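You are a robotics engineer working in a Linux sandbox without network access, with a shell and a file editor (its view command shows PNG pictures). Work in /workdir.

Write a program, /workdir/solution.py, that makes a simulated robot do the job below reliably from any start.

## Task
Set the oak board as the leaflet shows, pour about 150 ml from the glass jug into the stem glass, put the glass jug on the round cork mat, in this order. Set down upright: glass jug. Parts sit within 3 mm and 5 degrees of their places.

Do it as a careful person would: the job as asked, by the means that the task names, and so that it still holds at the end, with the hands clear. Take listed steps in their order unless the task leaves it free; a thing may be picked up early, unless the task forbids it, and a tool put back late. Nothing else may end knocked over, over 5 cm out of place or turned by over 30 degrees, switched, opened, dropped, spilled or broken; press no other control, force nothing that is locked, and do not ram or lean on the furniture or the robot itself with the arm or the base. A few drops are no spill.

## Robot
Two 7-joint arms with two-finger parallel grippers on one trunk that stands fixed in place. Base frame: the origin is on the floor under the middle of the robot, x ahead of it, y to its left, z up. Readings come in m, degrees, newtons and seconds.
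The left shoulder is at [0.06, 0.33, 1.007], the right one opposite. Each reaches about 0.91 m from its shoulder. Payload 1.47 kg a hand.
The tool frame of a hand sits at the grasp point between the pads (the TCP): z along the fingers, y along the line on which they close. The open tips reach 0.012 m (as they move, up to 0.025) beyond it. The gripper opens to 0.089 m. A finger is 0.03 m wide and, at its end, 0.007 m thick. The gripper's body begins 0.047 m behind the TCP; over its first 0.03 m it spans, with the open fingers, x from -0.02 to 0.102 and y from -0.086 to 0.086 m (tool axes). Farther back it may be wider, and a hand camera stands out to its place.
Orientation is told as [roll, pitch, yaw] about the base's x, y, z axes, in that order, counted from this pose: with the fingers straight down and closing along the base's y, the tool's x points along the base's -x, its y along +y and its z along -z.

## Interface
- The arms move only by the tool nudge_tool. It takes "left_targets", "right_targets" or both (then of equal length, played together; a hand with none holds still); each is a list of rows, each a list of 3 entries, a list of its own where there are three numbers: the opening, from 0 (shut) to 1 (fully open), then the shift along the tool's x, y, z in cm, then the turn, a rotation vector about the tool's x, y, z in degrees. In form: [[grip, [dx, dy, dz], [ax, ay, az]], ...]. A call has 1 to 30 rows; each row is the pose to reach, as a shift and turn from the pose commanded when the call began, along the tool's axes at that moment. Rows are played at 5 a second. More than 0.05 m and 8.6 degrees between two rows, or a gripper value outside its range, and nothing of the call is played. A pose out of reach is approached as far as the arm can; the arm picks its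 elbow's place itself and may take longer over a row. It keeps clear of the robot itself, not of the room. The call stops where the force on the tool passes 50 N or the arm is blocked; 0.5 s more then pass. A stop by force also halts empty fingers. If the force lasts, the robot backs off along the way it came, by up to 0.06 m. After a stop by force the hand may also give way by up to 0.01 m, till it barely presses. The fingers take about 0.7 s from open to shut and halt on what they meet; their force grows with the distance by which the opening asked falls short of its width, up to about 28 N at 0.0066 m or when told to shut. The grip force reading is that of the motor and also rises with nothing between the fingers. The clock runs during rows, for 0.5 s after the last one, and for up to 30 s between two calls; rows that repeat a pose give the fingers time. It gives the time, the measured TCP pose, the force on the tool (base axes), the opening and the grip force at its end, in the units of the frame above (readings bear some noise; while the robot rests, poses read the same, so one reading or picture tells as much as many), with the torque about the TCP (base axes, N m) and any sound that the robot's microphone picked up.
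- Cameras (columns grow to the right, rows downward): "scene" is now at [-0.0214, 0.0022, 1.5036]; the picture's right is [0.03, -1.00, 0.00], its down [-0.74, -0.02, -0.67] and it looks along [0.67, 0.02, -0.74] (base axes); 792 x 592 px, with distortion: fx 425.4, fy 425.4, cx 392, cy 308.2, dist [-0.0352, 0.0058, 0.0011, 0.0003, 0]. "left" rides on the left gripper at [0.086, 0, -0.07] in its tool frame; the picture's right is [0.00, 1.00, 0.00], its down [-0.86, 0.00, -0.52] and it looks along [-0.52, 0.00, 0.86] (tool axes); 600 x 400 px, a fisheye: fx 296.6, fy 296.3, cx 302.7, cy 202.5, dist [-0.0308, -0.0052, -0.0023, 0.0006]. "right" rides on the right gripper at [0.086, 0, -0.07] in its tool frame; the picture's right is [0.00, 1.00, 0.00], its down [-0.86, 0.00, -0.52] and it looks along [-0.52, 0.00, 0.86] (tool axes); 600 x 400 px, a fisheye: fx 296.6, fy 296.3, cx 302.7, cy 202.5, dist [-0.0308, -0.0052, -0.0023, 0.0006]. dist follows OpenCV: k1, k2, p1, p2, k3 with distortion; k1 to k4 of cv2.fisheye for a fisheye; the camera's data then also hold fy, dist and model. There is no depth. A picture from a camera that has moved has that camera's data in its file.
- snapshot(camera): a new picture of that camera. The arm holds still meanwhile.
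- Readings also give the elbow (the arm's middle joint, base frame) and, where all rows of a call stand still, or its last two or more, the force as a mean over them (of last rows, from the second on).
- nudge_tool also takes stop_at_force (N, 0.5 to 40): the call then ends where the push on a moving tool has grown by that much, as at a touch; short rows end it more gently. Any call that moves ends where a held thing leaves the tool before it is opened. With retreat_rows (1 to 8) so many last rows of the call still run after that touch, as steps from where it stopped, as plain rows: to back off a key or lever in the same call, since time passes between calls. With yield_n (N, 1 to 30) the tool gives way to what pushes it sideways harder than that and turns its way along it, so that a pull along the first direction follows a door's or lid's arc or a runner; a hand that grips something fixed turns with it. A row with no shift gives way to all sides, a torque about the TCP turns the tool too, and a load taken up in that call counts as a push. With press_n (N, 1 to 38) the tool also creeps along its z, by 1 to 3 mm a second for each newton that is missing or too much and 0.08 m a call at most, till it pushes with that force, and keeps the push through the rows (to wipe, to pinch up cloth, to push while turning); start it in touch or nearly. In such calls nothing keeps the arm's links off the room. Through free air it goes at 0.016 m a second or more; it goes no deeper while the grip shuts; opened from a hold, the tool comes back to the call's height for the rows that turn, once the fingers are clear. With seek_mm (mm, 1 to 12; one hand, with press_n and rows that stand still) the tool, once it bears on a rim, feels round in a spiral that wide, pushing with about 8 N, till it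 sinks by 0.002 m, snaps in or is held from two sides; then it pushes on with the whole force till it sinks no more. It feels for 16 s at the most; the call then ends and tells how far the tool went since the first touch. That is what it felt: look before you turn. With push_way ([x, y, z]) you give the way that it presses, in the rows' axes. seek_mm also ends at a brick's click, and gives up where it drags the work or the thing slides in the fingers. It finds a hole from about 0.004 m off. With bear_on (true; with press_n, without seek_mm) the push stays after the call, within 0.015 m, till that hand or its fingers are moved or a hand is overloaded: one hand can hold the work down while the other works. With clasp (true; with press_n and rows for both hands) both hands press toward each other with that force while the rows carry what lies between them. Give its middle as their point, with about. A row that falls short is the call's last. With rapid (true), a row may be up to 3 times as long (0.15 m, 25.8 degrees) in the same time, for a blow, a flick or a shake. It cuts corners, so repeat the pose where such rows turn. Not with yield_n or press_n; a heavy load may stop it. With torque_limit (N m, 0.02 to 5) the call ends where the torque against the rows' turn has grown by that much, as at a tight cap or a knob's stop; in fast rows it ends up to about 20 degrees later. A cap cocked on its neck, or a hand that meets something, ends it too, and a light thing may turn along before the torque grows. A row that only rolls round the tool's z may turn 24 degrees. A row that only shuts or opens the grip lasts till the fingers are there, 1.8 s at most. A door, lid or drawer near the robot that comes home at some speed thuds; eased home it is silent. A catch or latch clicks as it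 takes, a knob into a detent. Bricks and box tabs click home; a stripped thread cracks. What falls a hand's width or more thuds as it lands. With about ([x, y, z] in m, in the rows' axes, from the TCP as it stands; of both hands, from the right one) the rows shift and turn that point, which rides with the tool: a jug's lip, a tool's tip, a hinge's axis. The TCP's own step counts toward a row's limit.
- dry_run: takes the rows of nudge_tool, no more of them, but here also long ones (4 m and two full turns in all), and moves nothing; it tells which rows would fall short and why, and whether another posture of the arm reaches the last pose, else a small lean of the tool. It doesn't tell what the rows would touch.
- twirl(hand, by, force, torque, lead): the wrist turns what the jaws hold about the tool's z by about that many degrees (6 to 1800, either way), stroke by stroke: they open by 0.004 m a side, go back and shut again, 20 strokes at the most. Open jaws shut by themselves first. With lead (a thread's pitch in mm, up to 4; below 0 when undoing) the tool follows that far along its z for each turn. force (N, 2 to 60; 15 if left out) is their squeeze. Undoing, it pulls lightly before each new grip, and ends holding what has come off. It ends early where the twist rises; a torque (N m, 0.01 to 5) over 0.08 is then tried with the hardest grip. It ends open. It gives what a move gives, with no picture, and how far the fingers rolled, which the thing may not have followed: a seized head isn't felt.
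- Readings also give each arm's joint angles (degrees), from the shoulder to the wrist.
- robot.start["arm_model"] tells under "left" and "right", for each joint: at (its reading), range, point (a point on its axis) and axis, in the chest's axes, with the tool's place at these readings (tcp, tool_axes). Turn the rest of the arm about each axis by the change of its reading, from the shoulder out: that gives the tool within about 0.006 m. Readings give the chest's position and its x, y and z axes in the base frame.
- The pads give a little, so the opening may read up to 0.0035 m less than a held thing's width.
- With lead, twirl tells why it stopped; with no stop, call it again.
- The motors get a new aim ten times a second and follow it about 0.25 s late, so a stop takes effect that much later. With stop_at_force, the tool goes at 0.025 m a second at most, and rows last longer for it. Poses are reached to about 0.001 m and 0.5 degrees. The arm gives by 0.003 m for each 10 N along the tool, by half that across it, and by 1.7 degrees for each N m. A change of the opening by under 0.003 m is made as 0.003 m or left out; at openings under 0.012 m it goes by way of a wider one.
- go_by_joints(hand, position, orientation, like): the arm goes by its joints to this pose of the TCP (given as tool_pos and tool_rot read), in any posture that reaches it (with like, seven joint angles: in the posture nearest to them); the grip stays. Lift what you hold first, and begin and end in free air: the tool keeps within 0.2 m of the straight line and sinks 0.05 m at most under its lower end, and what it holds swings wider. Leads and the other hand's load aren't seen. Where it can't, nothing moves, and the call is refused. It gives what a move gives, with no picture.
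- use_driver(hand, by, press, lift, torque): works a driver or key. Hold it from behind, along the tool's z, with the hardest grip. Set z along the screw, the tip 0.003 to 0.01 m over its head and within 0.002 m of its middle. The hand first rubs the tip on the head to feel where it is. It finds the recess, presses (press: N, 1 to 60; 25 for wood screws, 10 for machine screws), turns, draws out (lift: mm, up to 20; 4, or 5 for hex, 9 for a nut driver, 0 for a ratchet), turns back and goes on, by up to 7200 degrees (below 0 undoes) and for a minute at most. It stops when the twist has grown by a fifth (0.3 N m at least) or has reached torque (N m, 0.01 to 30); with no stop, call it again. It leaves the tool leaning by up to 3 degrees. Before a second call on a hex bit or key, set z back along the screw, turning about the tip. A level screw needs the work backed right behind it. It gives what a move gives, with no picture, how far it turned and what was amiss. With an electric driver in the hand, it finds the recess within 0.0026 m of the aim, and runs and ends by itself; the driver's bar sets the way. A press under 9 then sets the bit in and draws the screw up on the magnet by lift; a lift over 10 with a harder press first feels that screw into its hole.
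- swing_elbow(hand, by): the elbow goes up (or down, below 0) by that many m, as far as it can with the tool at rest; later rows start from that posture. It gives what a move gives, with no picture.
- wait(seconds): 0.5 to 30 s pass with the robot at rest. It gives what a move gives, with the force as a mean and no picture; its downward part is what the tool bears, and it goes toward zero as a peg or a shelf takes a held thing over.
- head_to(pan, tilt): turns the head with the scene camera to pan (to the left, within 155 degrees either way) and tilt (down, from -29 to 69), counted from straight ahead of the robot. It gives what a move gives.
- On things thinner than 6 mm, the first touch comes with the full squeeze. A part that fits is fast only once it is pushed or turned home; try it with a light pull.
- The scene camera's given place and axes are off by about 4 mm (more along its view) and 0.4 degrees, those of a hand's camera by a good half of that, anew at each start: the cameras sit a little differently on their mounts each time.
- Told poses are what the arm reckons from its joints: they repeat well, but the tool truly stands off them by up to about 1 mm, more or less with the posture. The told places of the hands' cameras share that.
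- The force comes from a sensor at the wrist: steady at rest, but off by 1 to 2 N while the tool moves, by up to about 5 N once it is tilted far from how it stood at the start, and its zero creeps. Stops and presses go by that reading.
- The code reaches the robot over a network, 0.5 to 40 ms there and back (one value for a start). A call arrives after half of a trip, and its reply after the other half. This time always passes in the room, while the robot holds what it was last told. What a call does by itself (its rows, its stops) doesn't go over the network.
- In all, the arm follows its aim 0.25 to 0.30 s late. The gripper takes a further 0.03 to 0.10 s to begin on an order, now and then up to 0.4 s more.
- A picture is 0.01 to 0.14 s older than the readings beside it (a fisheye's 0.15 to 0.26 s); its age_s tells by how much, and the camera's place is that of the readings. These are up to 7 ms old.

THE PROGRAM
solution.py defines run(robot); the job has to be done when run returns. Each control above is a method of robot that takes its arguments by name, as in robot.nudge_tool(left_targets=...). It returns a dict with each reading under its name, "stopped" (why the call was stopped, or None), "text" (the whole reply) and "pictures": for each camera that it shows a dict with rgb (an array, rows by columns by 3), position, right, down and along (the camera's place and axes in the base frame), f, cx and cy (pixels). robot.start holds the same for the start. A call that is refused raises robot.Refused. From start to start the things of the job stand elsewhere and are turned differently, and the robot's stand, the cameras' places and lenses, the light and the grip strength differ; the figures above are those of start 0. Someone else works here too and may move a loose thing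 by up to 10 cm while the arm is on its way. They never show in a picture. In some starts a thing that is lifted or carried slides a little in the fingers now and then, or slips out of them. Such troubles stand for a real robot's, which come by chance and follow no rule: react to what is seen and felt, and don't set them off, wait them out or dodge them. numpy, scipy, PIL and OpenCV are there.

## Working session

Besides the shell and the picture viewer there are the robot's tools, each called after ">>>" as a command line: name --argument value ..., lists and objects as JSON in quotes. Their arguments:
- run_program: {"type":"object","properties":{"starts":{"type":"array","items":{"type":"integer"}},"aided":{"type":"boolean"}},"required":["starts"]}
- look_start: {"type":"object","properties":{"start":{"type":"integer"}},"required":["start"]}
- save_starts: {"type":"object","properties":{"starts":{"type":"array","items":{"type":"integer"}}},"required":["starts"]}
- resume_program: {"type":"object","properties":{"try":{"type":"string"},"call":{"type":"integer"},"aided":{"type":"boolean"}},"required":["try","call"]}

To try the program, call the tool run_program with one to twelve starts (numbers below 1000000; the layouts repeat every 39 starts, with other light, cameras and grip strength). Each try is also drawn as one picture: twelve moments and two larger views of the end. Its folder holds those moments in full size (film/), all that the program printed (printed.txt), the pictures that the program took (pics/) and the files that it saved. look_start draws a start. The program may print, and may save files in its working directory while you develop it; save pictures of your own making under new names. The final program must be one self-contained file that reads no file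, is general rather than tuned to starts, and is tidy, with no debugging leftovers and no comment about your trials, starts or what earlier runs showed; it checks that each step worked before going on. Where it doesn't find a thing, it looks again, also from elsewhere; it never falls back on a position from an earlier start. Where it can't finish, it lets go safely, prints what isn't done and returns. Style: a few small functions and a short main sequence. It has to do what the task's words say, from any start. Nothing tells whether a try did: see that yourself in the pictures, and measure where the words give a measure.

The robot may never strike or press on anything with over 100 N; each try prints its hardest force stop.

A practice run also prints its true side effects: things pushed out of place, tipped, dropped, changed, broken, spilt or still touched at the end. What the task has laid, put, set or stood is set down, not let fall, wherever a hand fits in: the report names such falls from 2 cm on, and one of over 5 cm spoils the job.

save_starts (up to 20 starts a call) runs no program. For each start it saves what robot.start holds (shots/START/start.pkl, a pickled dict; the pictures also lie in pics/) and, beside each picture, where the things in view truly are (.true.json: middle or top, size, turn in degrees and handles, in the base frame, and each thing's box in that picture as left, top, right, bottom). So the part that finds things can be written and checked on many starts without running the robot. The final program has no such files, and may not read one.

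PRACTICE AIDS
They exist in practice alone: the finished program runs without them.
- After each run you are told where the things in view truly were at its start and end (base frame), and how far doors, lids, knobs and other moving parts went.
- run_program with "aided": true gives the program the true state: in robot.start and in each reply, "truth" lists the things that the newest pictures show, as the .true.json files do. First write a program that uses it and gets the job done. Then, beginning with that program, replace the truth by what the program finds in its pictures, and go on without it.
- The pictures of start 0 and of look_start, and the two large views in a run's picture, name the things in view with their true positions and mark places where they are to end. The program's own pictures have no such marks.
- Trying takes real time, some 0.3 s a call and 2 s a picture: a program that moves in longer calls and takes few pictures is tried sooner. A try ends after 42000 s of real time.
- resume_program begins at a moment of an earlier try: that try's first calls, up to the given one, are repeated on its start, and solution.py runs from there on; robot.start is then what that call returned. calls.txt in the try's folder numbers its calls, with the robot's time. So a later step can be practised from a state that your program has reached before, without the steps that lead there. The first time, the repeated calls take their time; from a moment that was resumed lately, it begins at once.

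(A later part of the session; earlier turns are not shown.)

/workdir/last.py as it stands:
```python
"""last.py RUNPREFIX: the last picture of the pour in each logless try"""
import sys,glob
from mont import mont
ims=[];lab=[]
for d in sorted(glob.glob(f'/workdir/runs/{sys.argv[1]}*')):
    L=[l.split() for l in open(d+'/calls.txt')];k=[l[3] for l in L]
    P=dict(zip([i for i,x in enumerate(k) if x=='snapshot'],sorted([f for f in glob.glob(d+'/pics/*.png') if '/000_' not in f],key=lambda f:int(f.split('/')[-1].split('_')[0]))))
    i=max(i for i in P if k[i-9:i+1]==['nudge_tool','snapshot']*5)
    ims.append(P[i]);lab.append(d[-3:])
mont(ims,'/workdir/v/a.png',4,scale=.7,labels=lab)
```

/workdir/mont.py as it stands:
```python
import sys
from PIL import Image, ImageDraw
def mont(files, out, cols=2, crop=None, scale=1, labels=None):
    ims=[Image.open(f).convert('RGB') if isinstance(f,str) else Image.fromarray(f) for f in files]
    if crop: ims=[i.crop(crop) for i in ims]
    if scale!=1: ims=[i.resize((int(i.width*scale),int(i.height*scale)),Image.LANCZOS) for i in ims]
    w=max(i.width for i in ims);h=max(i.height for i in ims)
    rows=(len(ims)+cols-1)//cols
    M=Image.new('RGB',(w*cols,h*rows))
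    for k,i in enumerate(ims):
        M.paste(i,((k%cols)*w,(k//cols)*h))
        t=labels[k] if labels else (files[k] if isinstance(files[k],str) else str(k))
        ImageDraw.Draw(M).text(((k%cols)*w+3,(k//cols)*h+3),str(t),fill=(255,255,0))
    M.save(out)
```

>>> run_program --starts '[541,545,546,549,553,556,560,563,565,569,573,577]'

```text
start 541: the program ran to its end; ended at 2646 s after 1828 calls; force stops 0; side effects: none; picture: runs/084_start541/film.png
truly, at the start (base frame, m): oak board middle [0.664, 0.003, 0.752], turned -86.0 degrees; stem glass middle [0.567, 0.418, 0.833], turned 81.0 degrees; jar of sesame seeds middle [0.687, -0.407, 0.79], turned -42.0 degrees; jar of hemp seeds middle [0.471, -0.38, 0.79], turned 115.0 degrees; jar of chia seeds middle [0.641, -0.233, 0.79], turned -100.0 degrees; covered dish of goji berries middle [0.562, -0.313, 0.77], turned -101.0 degrees; garnish strawberry middle [0.535, -0.175, 0.757], turned 142.0 degrees; wooden seed scoop middle [0.492, -0.274, 0.762], turned 82.0 degrees; red paper straw middle [0.716, 0.333, 0.759], turned 171.0 degrees; green paper straw middle [0.677, 0.339, 0.759], turned 171.0 degrees; glass jug middle [0.546, 0.285, 0.808], turned 171.0 degrees; round cork mat top [0.465, -0.003, 0.748], turned -88.0 degrees
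truly, at the end (base frame, m): oak board middle [0.664, 0.003, 0.752], turned -86.0 degrees; stem glass middle [0.656, 0.103, 0.835], turned 160.0 degrees; jar of sesame seeds middle [0.704, 0.007, 0.792], turned 17.0 degrees; jar of hemp seeds middle [0.709, -0.056, 0.792], turned 20.0 degrees; jar of chia seeds middle [0.713, -0.116, 0.792], turned -30.0 degrees; covered dish of goji berries middle [0.638, -0.111, 0.772], turned 126.0 degrees; garnish strawberry middle [0.629, -0.049, 0.763], turned 13.0 degrees; wooden seed scoop middle [0.625, 0.005, 0.796], turned -87.0 degrees; red paper straw middle [0.717, 0.052, 0.845], turned 65.0 degrees; green paper straw middle [0.605, 0.043, 0.845], turned 23.0 degrees; glass jug middle [0.448, 0.008, 0.808], turned 60.0 degrees; round cork mat top [0.465, -0.003, 0.748], turned -88.0 degrees; dark grey board middle [0.617, 0.349, 0.749], turned 81.0 degrees; dark grey board middle [0.578, -0.313, 0.749], turned -97.0 degrees
147 ml are in the glass.
Done.

start 545: the program ran to its end; ended at 2144 s after 1504 calls; force stops 0; side effects: none; picture: runs/084_start545/film.png
truly, at the start (base frame, m): oak board middle [0.635, 0.077, 0.752], turned -93.0 degrees; stem glass middle [0.638, 0.522, 0.833], turned -23.0 degrees; jar of sesame seeds middle [0.623, -0.374, 0.79], turned -73.0 degrees; jar of hemp seeds middle [0.442, -0.072, 0.76], turned 178.0 degrees; jar of chia seeds middle [0.59, -0.199, 0.79], turned 89.0 degrees; covered dish of goji berries middle [0.511, -0.286, 0.77], turned 1.0 degrees; garnish strawberry middle [0.534, -0.355, 0.761], turned 160.0 degrees; wooden seed scoop middle [0.425, -0.226, 0.762], turned 87.0 degrees; red paper straw middle [0.519, 0.398, 0.759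], turned 67.0 degrees; green paper straw middle [0.535, 0.435, 0.759], turned 67.0 degrees; glass jug middle [0.515, 0.575, 0.808], turned 67.0 degrees; round cork mat top [0.417, 0.107, 0.748], turned -90.0 degrees
truly, at the end (base frame, m): oak board middle [0.635, 0.077, 0.752], turned -93.0 degrees; stem glass middle [0.641, 0.177, 0.835], turned -135.0 degrees; jar of sesame seeds middle [0.676, 0.075, 0.792], turned 177.0 degrees; jar of hemp seeds middle [0.671, 0.012, 0.792], turned -115.0 degrees; jar of chia seeds middle [0.668, -0.049, 0.792], turned -162.0 degrees; covered dish of goji berries middle [0.595, -0.033, 0.772], turned 140.0 degrees; garnish strawberry middle [0.593, 0.028, 0.763], turned -84.0 degrees; wooden seed scoop middle [0.597, 0.083, 0.796], turned -94.0 degrees; red paper straw middle [0.693, 0.119, 0.845], turned -82.0 degrees; green paper straw middle [0.582, 0.123, 0.845], turned -14.0 degrees; glass jug middle [0.402, 0.119, 0.808], turned 47.0 degrees; round cork mat top [0.417, 0.107, 0.748], turned -90.0 degrees; dark grey board middle [0.559, 0.491, 0.749], turned -23.0 degrees; dark grey board middle [0.514, -0.257, 0.749], turned -92.0 degrees
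Trouble: the fingers did not find the green straw
150 ml are in the glass.
Done.

start 546: the program ran to its end; ended at 1887 s after 1312 calls; force stops 0; side effects: none; picture: runs/084_start546/film.png
truly, at the start (base frame, m): oak board middle [0.729, 0.115, 0.752], turned -98.0 degrees; stem glass middle [0.669, 0.39, 0.833], turned 175.0 degrees; jar of sesame seeds middle [0.567, -0.343, 0.79], turned -106.0 degrees; jar of hemp seeds middle [0.63, -0.267, 0.79], turned -75.0 degrees; jar of chia seeds middle [0.745, -0.366, 0.79], turned 89.0 degrees; covered dish of goji berries middle [0.484, -0.123, 0.762], turned 6.0 degrees; garnish strawberry middle [0.654, -0.356, 0.761], turned 39.0 degrees; wooden seed scoop middle [0.582, -0.218, 0.762], turned 82.0 degrees; red paper straw middle [0.743, 0.545, 0.759], turned -95.0 degrees; green paper straw middle [0.739, 0.505, 0.759], turned -95.0 degrees; glass jug middle [0.803, 0.378, 0.808], turned -95.0 degrees; round cork mat top [0.533, 0.054, 0.748], turned -101.0 degrees
truly, at the end (base frame, m): oak board middle [0.729, 0.115, 0.752], turned -98.0 degrees; stem glass middle [0.744, 0.214, 0.835], turned -179.0 degrees; jar of sesame seeds middle [0.769, 0.11, 0.792], turned 172.0 degrees; jar of hemp seeds middle [0.761, 0.048, 0.792], turned 0.0 degrees; jar of chia seeds middle [0.752, -0.013, 0.792], turned 175.0 degrees; covered dish of goji berries middle [0.681, 0.009, 0.772], turned 128.0 degrees; garnish strawberry middle [0.684, 0.072, 0.763], turned 6.0 degrees; wooden seed scoop middle [0.692, 0.124, 0.796], turned -96.0 degrees; red paper straw middle [0.791, 0.151, 0.845], turned -29.0 degrees; green paper straw middle [0.68, 0.166, 0.845], turned 16.0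 degrees; glass jug middle [0.527, 0.073, 0.808], turned 13.0 degrees; round cork mat top [0.533, 0.054, 0.748], turned -101.0 degrees
Trouble: the glass is no longer where it was
Trouble: the scoop is no longer where it was
Trouble: the scoop is no longer where it was
153 ml are in the glass.
Done.

start 549: the program ran to its end; ended at 2688 s after 1939 calls; force stops 0; side effects: none; picture: runs/084_start549/film.png
truly, at the start (base frame, m): oak board middle [0.61, 0.017, 0.752], turned -86.0 degrees; stem glass middle [0.487, 0.282, 0.833], turned -169.0 degrees; jar of sesame seeds middle [0.415, -0.408, 0.79], turned 178.0 degrees; jar of hemp seeds middle [0.581, -0.207, 0.79], turned 61.0 degrees; jar of chia seeds middle [0.473, -0.49, 0.76], turned -4.0 degrees; covered dish of goji berries middle [0.604, -0.304, 0.77], turned 23.0 degrees; garnish strawberry middle [0.485, -0.288, 0.761], turned -129.0 degrees; wooden seed scoop middle [0.422, -0.27, 0.762], turned 81.0 degrees; red paper straw middle [0.515, 0.452, 0.759], turned -79.0 degrees; green paper straw middle [0.523, 0.412, 0.759], turned -79.0 degrees; glass jug middle [0.619, 0.308, 0.808], turned -79.0 degrees; round cork mat top [0.431, 0.0, 0.748], turned -97.0 degrees
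truly, at the end (base frame, m): oak board middle [0.61, 0.017, 0.752], turned -86.0 degrees; stem glass middle [0.604, 0.117, 0.835], turned 139.0 degrees; jar of sesame seeds middle [0.65, 0.019, 0.792], turned 143.0 degrees; jar of hemp seeds middle [0.654, -0.042, 0.792], turned 165.0 degrees; jar of chia seeds middle [0.66, -0.104, 0.792], turned -170.0 degrees; covered dish of goji berries middle [0.584, -0.097, 0.772], turned -176.0 degrees; garnish strawberry middle [0.577, -0.035, 0.763], turned -81.0 degrees; wooden seed scoop middle [0.572, 0.019, 0.796], turned -85.0 degrees; red paper straw middle [0.663, 0.065, 0.845], turned -108.0 degrees; green paper straw middle [0.551, 0.057, 0.845], turned -19.0 degrees; glass jug middle [0.416, 0.012, 0.808], turned 60.0 degrees; round cork mat top [0.431, 0.0, 0.748], turned -97.0 degrees; dark grey board middle [0.534, 0.353, 0.749], turned -169.0 degrees; dark grey board middle [0.508, -0.31, 0.749], turned -97.0 degrees
Trouble: the fingers did not find the red straw
150 ml are in the glass.
Done.

start 553: the program ran to its end; ended at 1839 s after 1279 calls; force stops 0; side effects: none; picture: runs/084_start553/film.png
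truly, at the start (base frame, m): oak board middle [0.774, -0.039, 0.752], turned -90.0 degrees; stem glass middle [0.624, 0.328, 0.833], turned 150.0 degrees; jar of sesame seeds middle [0.586, -0.159, 0.76], turned -3.0 degrees; jar of hemp seeds middle [0.755, -0.312, 0.79], turned -141.0 degrees; jar of chia seeds middle [0.696, -0.465, 0.79], turned -88.0 degrees; covered dish of goji berries middle [0.577, -0.461, 0.77], turned 170.0 degrees; garnish strawberry middle [0.697, -0.384, 0.761], turned -52.0 degrees; wooden seed scoop middle [0.58, -0.322, 0.762], turned 89.0 degrees; red paper straw middle [0.755, 0.438, 0.759], turned -120.0 degrees; green paper straw middle [0.736, 0.403, 0.759], turned -120.0 degrees; glass jug middle [0.74, 0.261, 0.808], turned -120.0 degrees; round cork mat top [0.6, -0.052, 0.748], turned -87.0 degrees
truly, at the end (base frame, m): oak board middle [0.774, -0.039, 0.752], turned -90.0 degrees; stem glass middle [0.775, 0.061, 0.835], turned 150.0 degrees; jar of sesame seeds middle [0.815, -0.039, 0.792], turned -134.0 degrees; jar of hemp seeds middle [0.814, -0.102, 0.792], turned -66.0 degrees; jar of chia seeds middle [0.814, -0.163, 0.792], turned 87.0 degrees; covered dish of goji berries middle [0.74, -0.15, 0.772], turned -17.0 degrees; garnish strawberry middle [0.738, -0.089, 0.763], turned -114.0 degrees; wooden seed scoop middle [0.736, -0.034, 0.796], turned -90.0 degrees; red paper straw middle [0.831, 0.005, 0.845], turned -58.0 degrees; green paper straw middle [0.718, 0.005, 0.845], turned -10.0 degrees; glass jug middle [0.597, -0.035, 0.808], turned 14.0 degrees; round cork mat top [0.6, -0.052, 0.748], turned -87.0 degrees; dark grey board middle [0.67, -0.35, 0.749], turned -90.0 degrees
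144 ml are in the glass.
Done.

start 556: the program ran to its end; ended at 1575 s after 1133 calls; force stops 0; side effects: none; picture: runs/084_start556/film.png
truly, at the start (base frame, m): oak board middle [0.642, -0.037, 0.752], turned -89.0 degrees; stem glass middle [0.713, 0.385, 0.833], turned 3.0 degrees; jar of sesame seeds middle [0.594, -0.41, 0.79], turned 103.0 degrees; jar of hemp seeds middle [0.339, -0.477, 0.76], turned 98.0 degrees; jar of chia seeds middle [0.597, -0.288, 0.79], turned 116.0 degrees; covered dish of goji berries middle [0.524, -0.309, 0.77], turned -69.0 degrees; garnish strawberry middle [0.617, -0.465, 0.761], turned -89.0 degrees; wooden seed scoop middle [0.436, -0.373, 0.762], turned 94.0 degrees; red paper straw middle [0.663, 0.221, 0.759], turned 93.0 degrees; green paper straw middle [0.661, 0.261, 0.759], turned 93.0 degrees; glass jug middle [0.579, 0.377, 0.808], turned 93.0 degrees; round cork mat top [0.441, 0.014, 0.748], turned -99.0 degrees
truly, at the end (base frame, m): oak board middle [0.642, -0.037, 0.752], turned -89.0 degrees; stem glass middle [0.641, 0.063, 0.835], turned 14.0 degrees; jar of sesame seeds middle [0.683, -0.035, 0.792], turned -76.0 degrees; jar of hemp seeds middle [0.684, -0.098, 0.792], turned 64.0 degrees; jar of chia seeds middle [0.685, -0.159, 0.792], turned 68.0 degrees; covered dish of goji berries middle [0.611, -0.149, 0.772], turned -157.0 degrees; garnish strawberry middle [0.606, -0.087, 0.763], turned -32.0 degrees; wooden seed scoop middle [0.604, -0.033, 0.796], turned -89.0 degrees; red paper straw middle [0.697, 0.008, 0.845], turned -62.0 degrees; green paper straw middle [0.586, 0.006, 0.845], turned -36.0 degrees; glass jug middle [0.427, 0.03, 0.808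], turned 47.0 degrees; round cork mat top [0.441, 0.014, 0.748], turned -99.0 degrees; dark grey board middle [0.528, -0.393, 0.749], turned -85.0 degrees; dark grey board middle [0.657, 0.322, 0.749], turned 3.0 degrees
148 ml are in the glass.
Done.

start 560: the program ran to its end; ended at 1793 s after 1234 calls; force stops 0; side effects: none; picture: runs/084_start560/film.png
truly, at the start (base frame, m): oak board middle [0.668, -0.027, 0.752], turned -80.0 degrees; stem glass middle [0.483, 0.398, 0.833], turned 89.0 degrees; jar of sesame seeds middle [0.527, -0.407, 0.79], turned 86.0 degrees; jar of hemp seeds middle [0.62, -0.29, 0.79], turned -85.0 degrees; jar of chia seeds middle [0.656, -0.385, 0.79], turned -65.0 degrees; covered dish of goji berries middle [0.547, -0.478, 0.77], turned 115.0 degrees; garnish strawberry middle [0.476, -0.544, 0.751], turned 60.0 degrees; wooden seed scoop middle [0.469, -0.36, 0.762], turned 87.0 degrees; red paper straw middle [0.642, 0.334, 0.759], turned 179.0 degrees; green paper straw middle [0.602, 0.335, 0.759], turned 179.0 degrees; glass jug middle [0.48, 0.263, 0.808], turned 179.0 degrees; round cork mat top [0.484, -0.127, 0.748], turned -91.0 degrees
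truly, at the end (base frame, m): oak board middle [0.668, -0.027, 0.752], turned -80.0 degrees; stem glass middle [0.652, 0.072, 0.835], turned 80.0 degrees; jar of sesame seeds middle [0.707, -0.02, 0.792], turned 9.0 degrees; jar of hemp seeds middle [0.718, -0.082, 0.792], turned -180.0 degrees; jar of chia seeds middle [0.729, -0.142, 0.792], turned 24.0 degrees; covered dish of goji berries middle [0.654, -0.143, 0.772], turned 36.0 degrees; garnish strawberry middle [0.639, -0.082, 0.763], turned 162.0 degrees; wooden seed scoop middle [0.63, -0.03, 0.796], turned -82.0 degrees; red paper straw middle [0.716, 0.026, 0.845], turned -26.0 degrees; green paper straw middle [0.605, 0.006, 0.845], turned 2.0 degrees; glass jug middle [0.465, -0.121, 0.808], turned 77.0 degrees; round cork mat top [0.484, -0.127, 0.748], turned -91.0 degrees; dark grey board middle [0.559, -0.391, 0.749], turned -91.0 degrees; dark grey board middle [0.542, 0.336, 0.749], turned 89.0 degrees
Trouble: the red straw did not come along
Trouble: the red straw did not come along
Trouble: the red straw did not come along
150 ml are in the glass.
Done.

start 563: the program ran to its end; ended at 1803 s after 1281 calls; force stops 0; side effects: none; picture: runs/084_start563/film.png
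truly, at the start (base frame, m): oak board middle [0.645, -0.005, 0.752], turned -86.0 degrees; stem glass middle [0.682, 0.297, 0.833], turned -118.0 degrees; jar of sesame seeds middle [0.697, -0.526, 0.76], turned 10.0 degrees; jar of hemp seeds middle [0.491, -0.277, 0.79], turned 4.0 degrees; jar of chia seeds middle [0.459, -0.46, 0.79], turned 113.0 degrees; covered dish of goji berries middle [0.512, -0.345, 0.77], turned -120.0 degrees; garnish strawberry middle [0.409, -0.262, 0.761], turned -50.0 degrees; wooden seed scoop middle [0.416, -0.342, 0.762], turned 95.0 degrees; red paper straw middle [0.568, 0.426, 0.759], turned -28.0 degrees; green paper straw middle [0.604, 0.407, 0.759], turned -28.0 degrees; glass jug middle [0.746, 0.416, 0.808], turned -28.0 degrees; round cork mat top [0.447, -0.019, 0.748], turned -102.0 degrees
truly, at the end (base frame, m): oak board middle [0.645, -0.005, 0.752], turned -86.0 degrees; stem glass middle [0.639, 0.095, 0.835], turned -166.0 degrees; jar of sesame seeds middle [0.686, -0.002, 0.792], turned -149.0 degrees; jar of hemp seeds middle [0.69, -0.064, 0.792], turned -41.0 degrees; jar of chia seeds middle [0.694, -0.126, 0.792], turned 38.0 degrees; covered dish of goji berries middle [0.619, -0.12, 0.772], turned 98.0 degrees; garnish strawberry middle [0.61, -0.057, 0.763], turned -2.0 degrees; wooden seed scoop middle [0.608, -0.004, 0.796], turned -85.0 degrees; red paper straw middle [0.698, 0.043, 0.845], turned -13.0 degrees; green paper straw middle [0.586, 0.035, 0.845], turned 12.0 degrees; glass jug middle [0.43, -0.011, 0.808], turned 61.0 degrees; round cork mat top [0.447, -0.019, 0.748], turned -102.0 degrees; dark grey board middle [0.508, -0.36, 0.749], turned -84.0 degrees; dark grey board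 middle [0.658, 0.378, 0.749], turned -118.0 degrees
Trouble: the strawberry did not come along
147 ml are in the glass.
Done.

start 565: the program ran to its end; ended at 2473 s after 1754 calls; force stops 0; side effects: none; picture: runs/084_start565/film.png
truly, at the start (base frame, m): oak board middle [0.611, 0.028, 0.752], turned -87.0 degrees; stem glass middle [0.416, 0.297, 0.833], turned 178.0 degrees; jar of sesame seeds middle [0.669, -0.531, 0.76], turned 17.0 degrees; jar of hemp seeds middle [0.607, -0.283, 0.79], turned 77.0 degrees; jar of chia seeds middle [0.6, -0.35, 0.79], turned -90.0 degrees; covered dish of goji berries middle [0.528, -0.355, 0.77], turned 159.0 degrees; garnish strawberry middle [0.561, -0.508, 0.751], turned 157.0 degrees; wooden seed scoop middle [0.43, -0.321, 0.762], turned 89.0 degrees; red paper straw middle [0.481, 0.456, 0.759], turned -92.0 degrees; green paper straw middle [0.48, 0.416, 0.759], turned -92.0 degrees; glass jug middle [0.551, 0.293, 0.808], turned -92.0 degrees; round cork mat top [0.426, -0.015, 0.748], turned -77.0 degrees
truly, at the end (base frame, m): oak board middle [0.611, 0.028, 0.752], turned -87.0 degrees; stem glass middle [0.605, 0.129, 0.835], turned 107.0 degrees; jar of sesame seeds middle [0.65, 0.031, 0.792], turned 122.0 degrees; jar of hemp seeds middle [0.654, -0.031, 0.792], turned -44.0 degrees; jar of chia seeds middle [0.658, -0.094, 0.792], turned 134.0 degrees; covered dish of goji berries middle [0.583, -0.086, 0.772], turned -65.0 degrees; garnish strawberry middle [0.575, -0.023, 0.763], turned 125.0 degrees; wooden seed scoop middle [0.572, 0.03, 0.796], turned -86.0 degrees; red paper straw middle [0.664, 0.076, 0.845], turned -112.0 degrees; green paper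 straw middle [0.553, 0.068, 0.845], turned -19.0 degrees; glass jug middle [0.408, -0.013, 0.808], turned 90.0 degrees; round cork mat top [0.426, -0.015, 0.748], turned -77.0 degrees; dark grey board middle [0.478, 0.355, 0.749], turned 178.0 degrees; dark grey board middle [0.52, -0.35, 0.749], turned -90.0 degrees
Trouble: the hemp jar is no longer where it was
Trouble: the strawberry is no longer where it was
Trouble: the glass is no longer where it was
150 ml are in the glass.
Done.

start 569: the program ran to its end; ended at 1490 s after 1053 calls; force stops 0; side effects: none; picture: runs/084_start569/film.png
truly, at the start (base frame, m): oak board middle [0.684, -0.012, 0.752], turned -88.0 degrees; stem glass middle [0.491, 0.344, 0.833], turned 144.0 degrees; jar of sesame seeds middle [0.68, -0.451, 0.79], turned 86.0 degrees; jar of hemp seeds middle [0.669, -0.275, 0.79], turned 150.0 degrees; jar of chia seeds middle [0.529, -0.534, 0.76], turned -177.0 degrees; covered dish of goji berries middle [0.565, -0.265, 0.77], turned 91.0 degrees; garnish strawberry middle [0.428, -0.238, 0.757], turned -85.0 degrees; wooden seed scoop middle [0.48, -0.321, 0.762], turned 89.0 degrees; red paper straw middle [0.634, 0.439, 0.759], turned -126.0 degrees; green paper straw middle [0.611, 0.406, 0.759], turned -126.0 degrees; glass jug middle [0.599, 0.265, 0.808], turned -126.0 degrees; round cork mat top [0.484, -0.026, 0.748], turned -115.0 degrees
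truly, at the end (base frame, m): oak board middle [0.684, -0.012, 0.752], turned -88.0 degrees; stem glass middle [0.68, 0.087, 0.835], turned 86.0 degrees; jar of sesame seeds middle [0.723, -0.011, 0.792], turned 69.0 degrees; jar of hemp seeds middle [0.726, -0.073, 0.792], turned 87.0 degrees; jar of chia seeds middle [0.729, -0.136, 0.792], turned 47.0 degrees; covered dish of goji berries middle [0.654, -0.126, 0.772], turned 4.0 degrees; garnish strawberry middle [0.647, -0.066, 0.763], turned 23.0 degrees; wooden seed scoop middle [0.645, -0.01, 0.796], turned -88.0 degrees; red paper straw middle [0.738, 0.034, 0.845], turned -20.0 degrees; green paper straw middle [0.626, 0.029, 0.845], turned 10.0 degrees; glass jug middle [0.467, -0.017, 0.808], turned 59.0 degrees; round cork mat top [0.484, -0.026, 0.748], turned -115.0 degrees; dark grey board middle [0.575, 0.357, 0.749], turned 144.0 degrees; dark grey board middle [0.57, -0.35, 0.749], turned -90.0 degrees
Trouble: the sesame jar slipped out of the hand
148 ml are in the glass.
Done.

start 573: the program ran to its end; ended at 1859 s after 1314 calls; force stops 0; side effects: none; picture: runs/084_start573/film.png
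truly, at the start (base frame, m): oak board middle [0.727, 0.121, 0.752], turned -86.0 degrees; stem glass middle [0.66, 0.37, 0.833], turned -89.0 degrees; jar of sesame seeds middle [0.57, -0.364, 0.79], turned -168.0 degrees; jar of hemp seeds middle [0.717, -0.292, 0.79], turned -67.0 degrees; jar of chia seeds middle [0.503, -0.31, 0.79], turned 44.0 degrees; covered dish of goji berries middle [0.623, -0.228, 0.77], turned -137.0 degrees; garnish strawberry middle [0.695, -0.178, 0.761], turned -35.0 degrees; wooden seed scoop middle [0.53, -0.222, 0.762], turned 89.0 degrees; red paper straw middle [0.498, 0.427, 0.759], turned 1.0 degrees; green paper straw middle [0.538, 0.428, 0.759], turned 1.0 degrees; glass jug middle [0.658, 0.504, 0.808], turned 1.0 degrees; round cork mat top [0.542, 0.115, 0.748], turned -94.0 degrees
truly, at the end (base frame, m): oak board middle [0.727, 0.121, 0.752], turned -86.0 degrees; stem glass middle [0.719, 0.22, 0.835], turned -134.0 degrees; jar of sesame seeds middle [0.767, 0.125, 0.792], turned 113.0 degrees; jar of hemp seeds middle [0.771, 0.063, 0.792], turned -1.0 degrees; jar of chia seeds middle [0.776, 0.0, 0.792], turned -31.0 degrees; covered dish of goji berries middle [0.702, 0.008, 0.772], turned -116.0 degrees; garnish strawberry middle [0.693, 0.068, 0.763], turned 15.0 degrees; wooden seed scoop middle [0.688, 0.121, 0.796], turned -86.0 degrees; red paper straw middle [0.779, 0.168, 0.845], turned -58.0 degrees; green paper straw middle [0.667, 0.16, 0.845], turned -6.0 degrees; glass jug middle [0.526, 0.126, 0.808], turned 53.0 degrees; round cork mat top [0.542, 0.115, 0.748], turned -94.0 degrees; dark grey board middle [0.599, 0.429, 0.749], turned -89.0 degrees
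Trouble: the scoop is no longer where it was
Trouble: the fingers did not find the red straw
149 ml are in the glass.
Done.

start 577: the program ran to its end; ended at 1895 s after 1315 calls; force stops 0; side effects: none; picture: runs/084_start577/film.png
truly, at the start (base frame, m): oak board middle [0.657, 0.111, 0.752], turned -85.0 degrees; stem glass middle [0.526, 0.53, 0.833], turned 82.0 degrees; jar of sesame seeds middle [0.544, -0.434, 0.76], turned -1.0 degrees; jar of hemp seeds middle [0.63, -0.197, 0.79], turned 31.0 degrees; jar of chia seeds middle [0.56, -0.194, 0.79], turned -29.0 degrees; covered dish of goji berries middle [0.474, -0.119, 0.768], turned -155.0 degrees; garnish strawberry middle [0.584, -0.095, 0.751], turned -180.0 degrees; wooden seed scoop middle [0.48, -0.221, 0.762], turned 89.0 degrees; red paper straw middle [0.677, 0.448, 0.759], turned 172.0 degrees; green paper straw middle [0.637, 0.454, 0.759], turned 172.0 degrees; glass jug middle [0.507, 0.397, 0.808], turned 172.0 degrees; round cork mat top [0.472, 0.107, 0.748], turned -86.0 degrees
truly, at the end (base frame, m): oak board middle [0.657, 0.111, 0.752], turned -85.0 degrees; stem glass middle [0.65, 0.212, 0.835], turned 54.0 degrees; jar of sesame seeds middle [0.697, 0.114, 0.792], turned -163.0 degrees; jar of hemp seeds middle [0.701, 0.053, 0.792], turned 109.0 degrees; jar of chia seeds middle [0.707, -0.009, 0.792], turned 35.0 degrees; covered dish of goji berries middle [0.632, -0.003, 0.772], turned 89.0 degrees; garnish strawberry middle [0.624, 0.059, 0.763], turned 86.0 degrees; wooden seed scoop middle [0.618, 0.112, 0.796], turned -84.0 degrees; red paper straw middle [0.709, 0.159, 0.845], turned 75.0 degrees; green paper straw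 middle [0.598, 0.15, 0.845], turned -63.0 degrees; glass jug middle [0.455, 0.118, 0.808], turned 59.0 degrees; round cork mat top [0.472, 0.107, 0.748], turned -86.0 degrees; dark grey board middle [0.577, 0.462, 0.749], turned 82.0 degrees
Trouble: the goji dish is no longer where it was
Trouble: the goji dish slipped out of the hand
145 ml are in the glass.
Done.
```

```bash
cd /workdir; cat chk.py | cut -c1-200; python3 chk.py <<'E'
541 664 3 -86 | 656 103 835 704 7 792 709 -56 792 713 -116 792 638 -111 772 629 -49 763 625 5 796 717 52 845 605 43 845 | -87 | 448 8 808 60 | 465 -3
545 635 77 -93 | 641 177 835 676 75 792 671 12 792 668 -49 792 595 -33 772 593 28 763 597 83 796 693 119 845 582 123 845 | -94 | 402 119 808 47 | 417 107
546 729 115 -98 | 744 214 835 769 110 792 761 48 792 752 -13 792 681 9 772 684 72 763 692 124 796 791 151 845 680 166 845 | -96 | 527 73 808 13 | 533 54
549 610 17 -86 | 604 117 835 650 19 792 654 -42 792 660 -104 792 584 -97 772 577 -35 763 572 19 796 663 65 845 551 57 845 | -85 | 416 12 808 60 | 431 0
553 774 -39 -90 | 775 61 835 815 -39 792 814 -102 792 814 -163 792 740 -150 772 738 -89 763 736 -34 796 831 5 845 718 5 845 | -90 | 597 -35 808 14 | 600 -52
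556 642 -37 -89 | 641 63 835 683 -35 792 684 -98 792 685 -159 792 611 -149 772 606 -87 763 604 -33 796 697 8 845 586 6 845 | -89 | 427 30 808 47 | 441 14
560 668 -27 -80 | 652 72 835 707 -20 792 718 -82 792 729 -142 792 654 -143 772 639 -82 763 630 -30 796 716 26 845 605 6 845 | -82 | 465 -121 808 77 | 484 -127
563 645 -5 -86 | 639 95 835 686 -2 792 690 -64 792 694 -126 792 619 -120 772 610 -57 763 608 -4 796 698 43 845 586 35 845 | -85 | 430 -11 808 61 | 447 -19
565 611 28 -87 | 605 129 835 650 31 792 654 -31 792 658 -94 792 583 -86 772 575 -23 763 572 30 796 664 76 845 553 68 845 | -86 | 408 -13 808 90 | 426 -15
569 684 -12 -88 | 680 87 835 723 -11 792 726 -73 792 729 -136 792 654 -126 772 647 -66 763 645 -10 796 738 34 845 626 29 845 | -88 | 467 -17 808 59 | 484 -26
573 727 121 -86 | 719 220 835 767 125 792 771 63 792 776 0 792 702 8 772 693 68 763 688 121 796 779 168 845 667 160 845 | -86 | 526 126 808 53 | 542 115
577 657 111 -85 | 650 212 835 697 114 792 701 53 792 707 -9 792 632 -3 772 624 59 763 618 112 796 709 159 845 598 150 845 | -84 | 455 118 808 59 | 472 107
E
python3 last.py 084; cmp solution.py final_084.py && cmp solution.py runs/084_start577/solution.py && echo identical
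```

```text
"""chk.py < lines: start | board x y yaw | glass ses hemp chia goji berry scoop red green (x y z, mm) | scoop yaw | jug x y z yaw | cork x y"""
import sys,numpy as np
H=np.array([(-100,0),(0,40),(62,40),(124,40),(112,-34),(50,-38),(-4,-38),(-44,56),(-44,-56)],float);Z=[835,792,792,792,772,763,796,845,845]
for l in sys.stdin:
    v=[float(x) for x in l.replace('|',' ').split()]
    if not v: continue
    n,bx,by,yaw=v[:4];P=np.reshape(v[4:31],(9,3));sy,jx,jy,jz,jyaw,cx,cy=v[31:]
    def off(y): a=np.radians(y);return np.linalg.norm(P[:,:2]-(H@np.array([[np.cos(a),np.sin(a)],[-np.sin(a),np.cos(a)]])+(bx,by)),axis=1)
    y=min(np.arange(yaw-.5,yaw+.51,.05),key=lambda y:(off(y)**2).sum())
    a=np.radians(jyaw-90);j=np.hypot(jx+19.5*np.cos(a)-cx,jy+19.5*np.sin(a)-cy)
    print('%d off'%n,' '.join('%.1f'%d for d in off(y)),'| dz max %.0f'%np.abs(P[:,2]-Z).max(),'| scoop %.1f deg'%((sy-y+180)%360-180),'| jug off %.0f z %d'%(j,jz))
541 off 0.6 1.0 0.5 1.7 0.5 1.1 1.2 1.0 0.4 | dz max 0 | scoop -1.3 deg | jug off 1 z 808
545 off 0.5 1.1 1.0 0.1 0.1 1.8 0.3 1.2 1.1 | dz max 0 | scoop -0.8 deg | jug off 1 z 808
546 off 1.3 0.6 0.9 0.5 1.1 1.4 0.2 0.5 0.5 | dz max 0 | scoop 1.9 deg | jug off 2 z 808
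549 off 1.1 0.8 0.3 1.3 0.1 1.5 0.7 0.3 0.1 | dz max 0 | scoop 1.0 deg | jug off 3 z 808
553 off 0.7 1.0 0.9 0.3 1.0 2.1 0.9 0.9 0.2 | dz max 0 | scoop 0.2 deg | jug off 3 z 808
556 off 1.2 1.5 0.7 1.1 0.9 1.2 0.8 0.2 1.0 | dz max 0 | scoop -0.2 deg | jug off 3 z 808
560 off 1.2 0.4 0.8 0.5 0.4 0.8 0.5 0.4 0.8 | dz max 0 | scoop -1.8 deg | jug off 2 z 808
563 off 1.0 1.1 0.8 0.5 0.9 0.8 1.2 0.3 0.1 | dz max 0 | scoop 1.0 deg | jug off 1 z 808
565 off 1.2 1.2 0.8 0.5 0.5 1.4 0.8 1.0 0.9 | dz max 0 | scoop 0.8 deg | jug off 2 z 808
569 off 0.9 1.1 0.7 1.7 0.9 2.7 1.0 0.3 0.8 | dz max 0 | scoop -0.2 deg | jug off 1 z 808
573 off 0.7 0.9 1.0 0.8 1.3 0.2 1.3 1.3 0.9 | dz max 0 | scoop -0.5 deg | jug off 1 z 808
577 off 1.6 0.2 1.0 0.6 0.3 1.3 0.8 0.5 0.5 | dz max 0 | scoop 1.5 deg | jug off 1 z 808
identical
```

View /workdir/v/a.png

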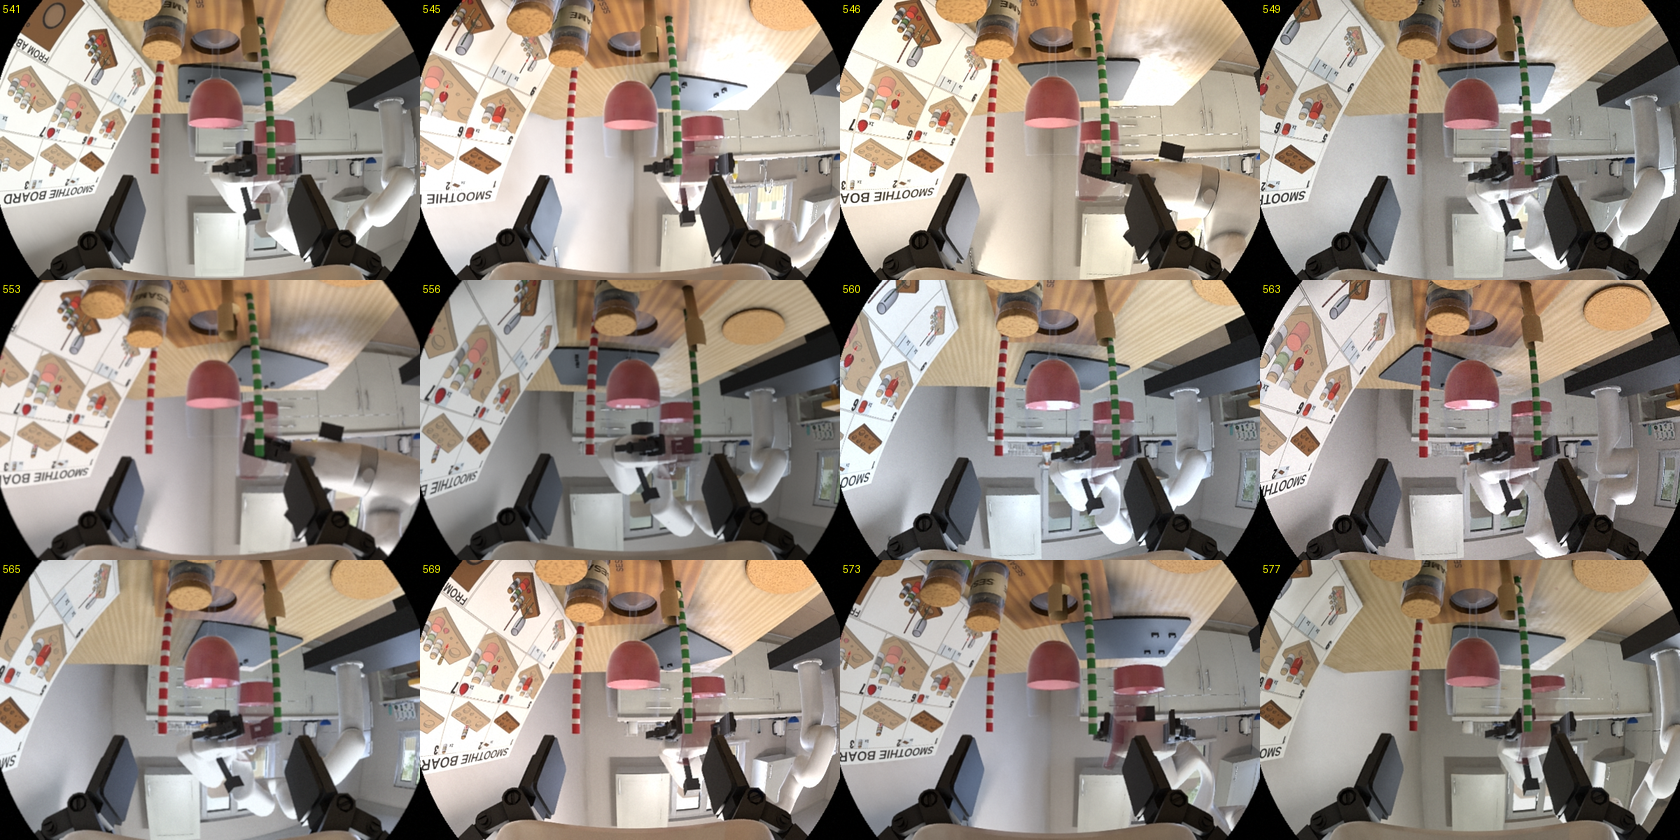

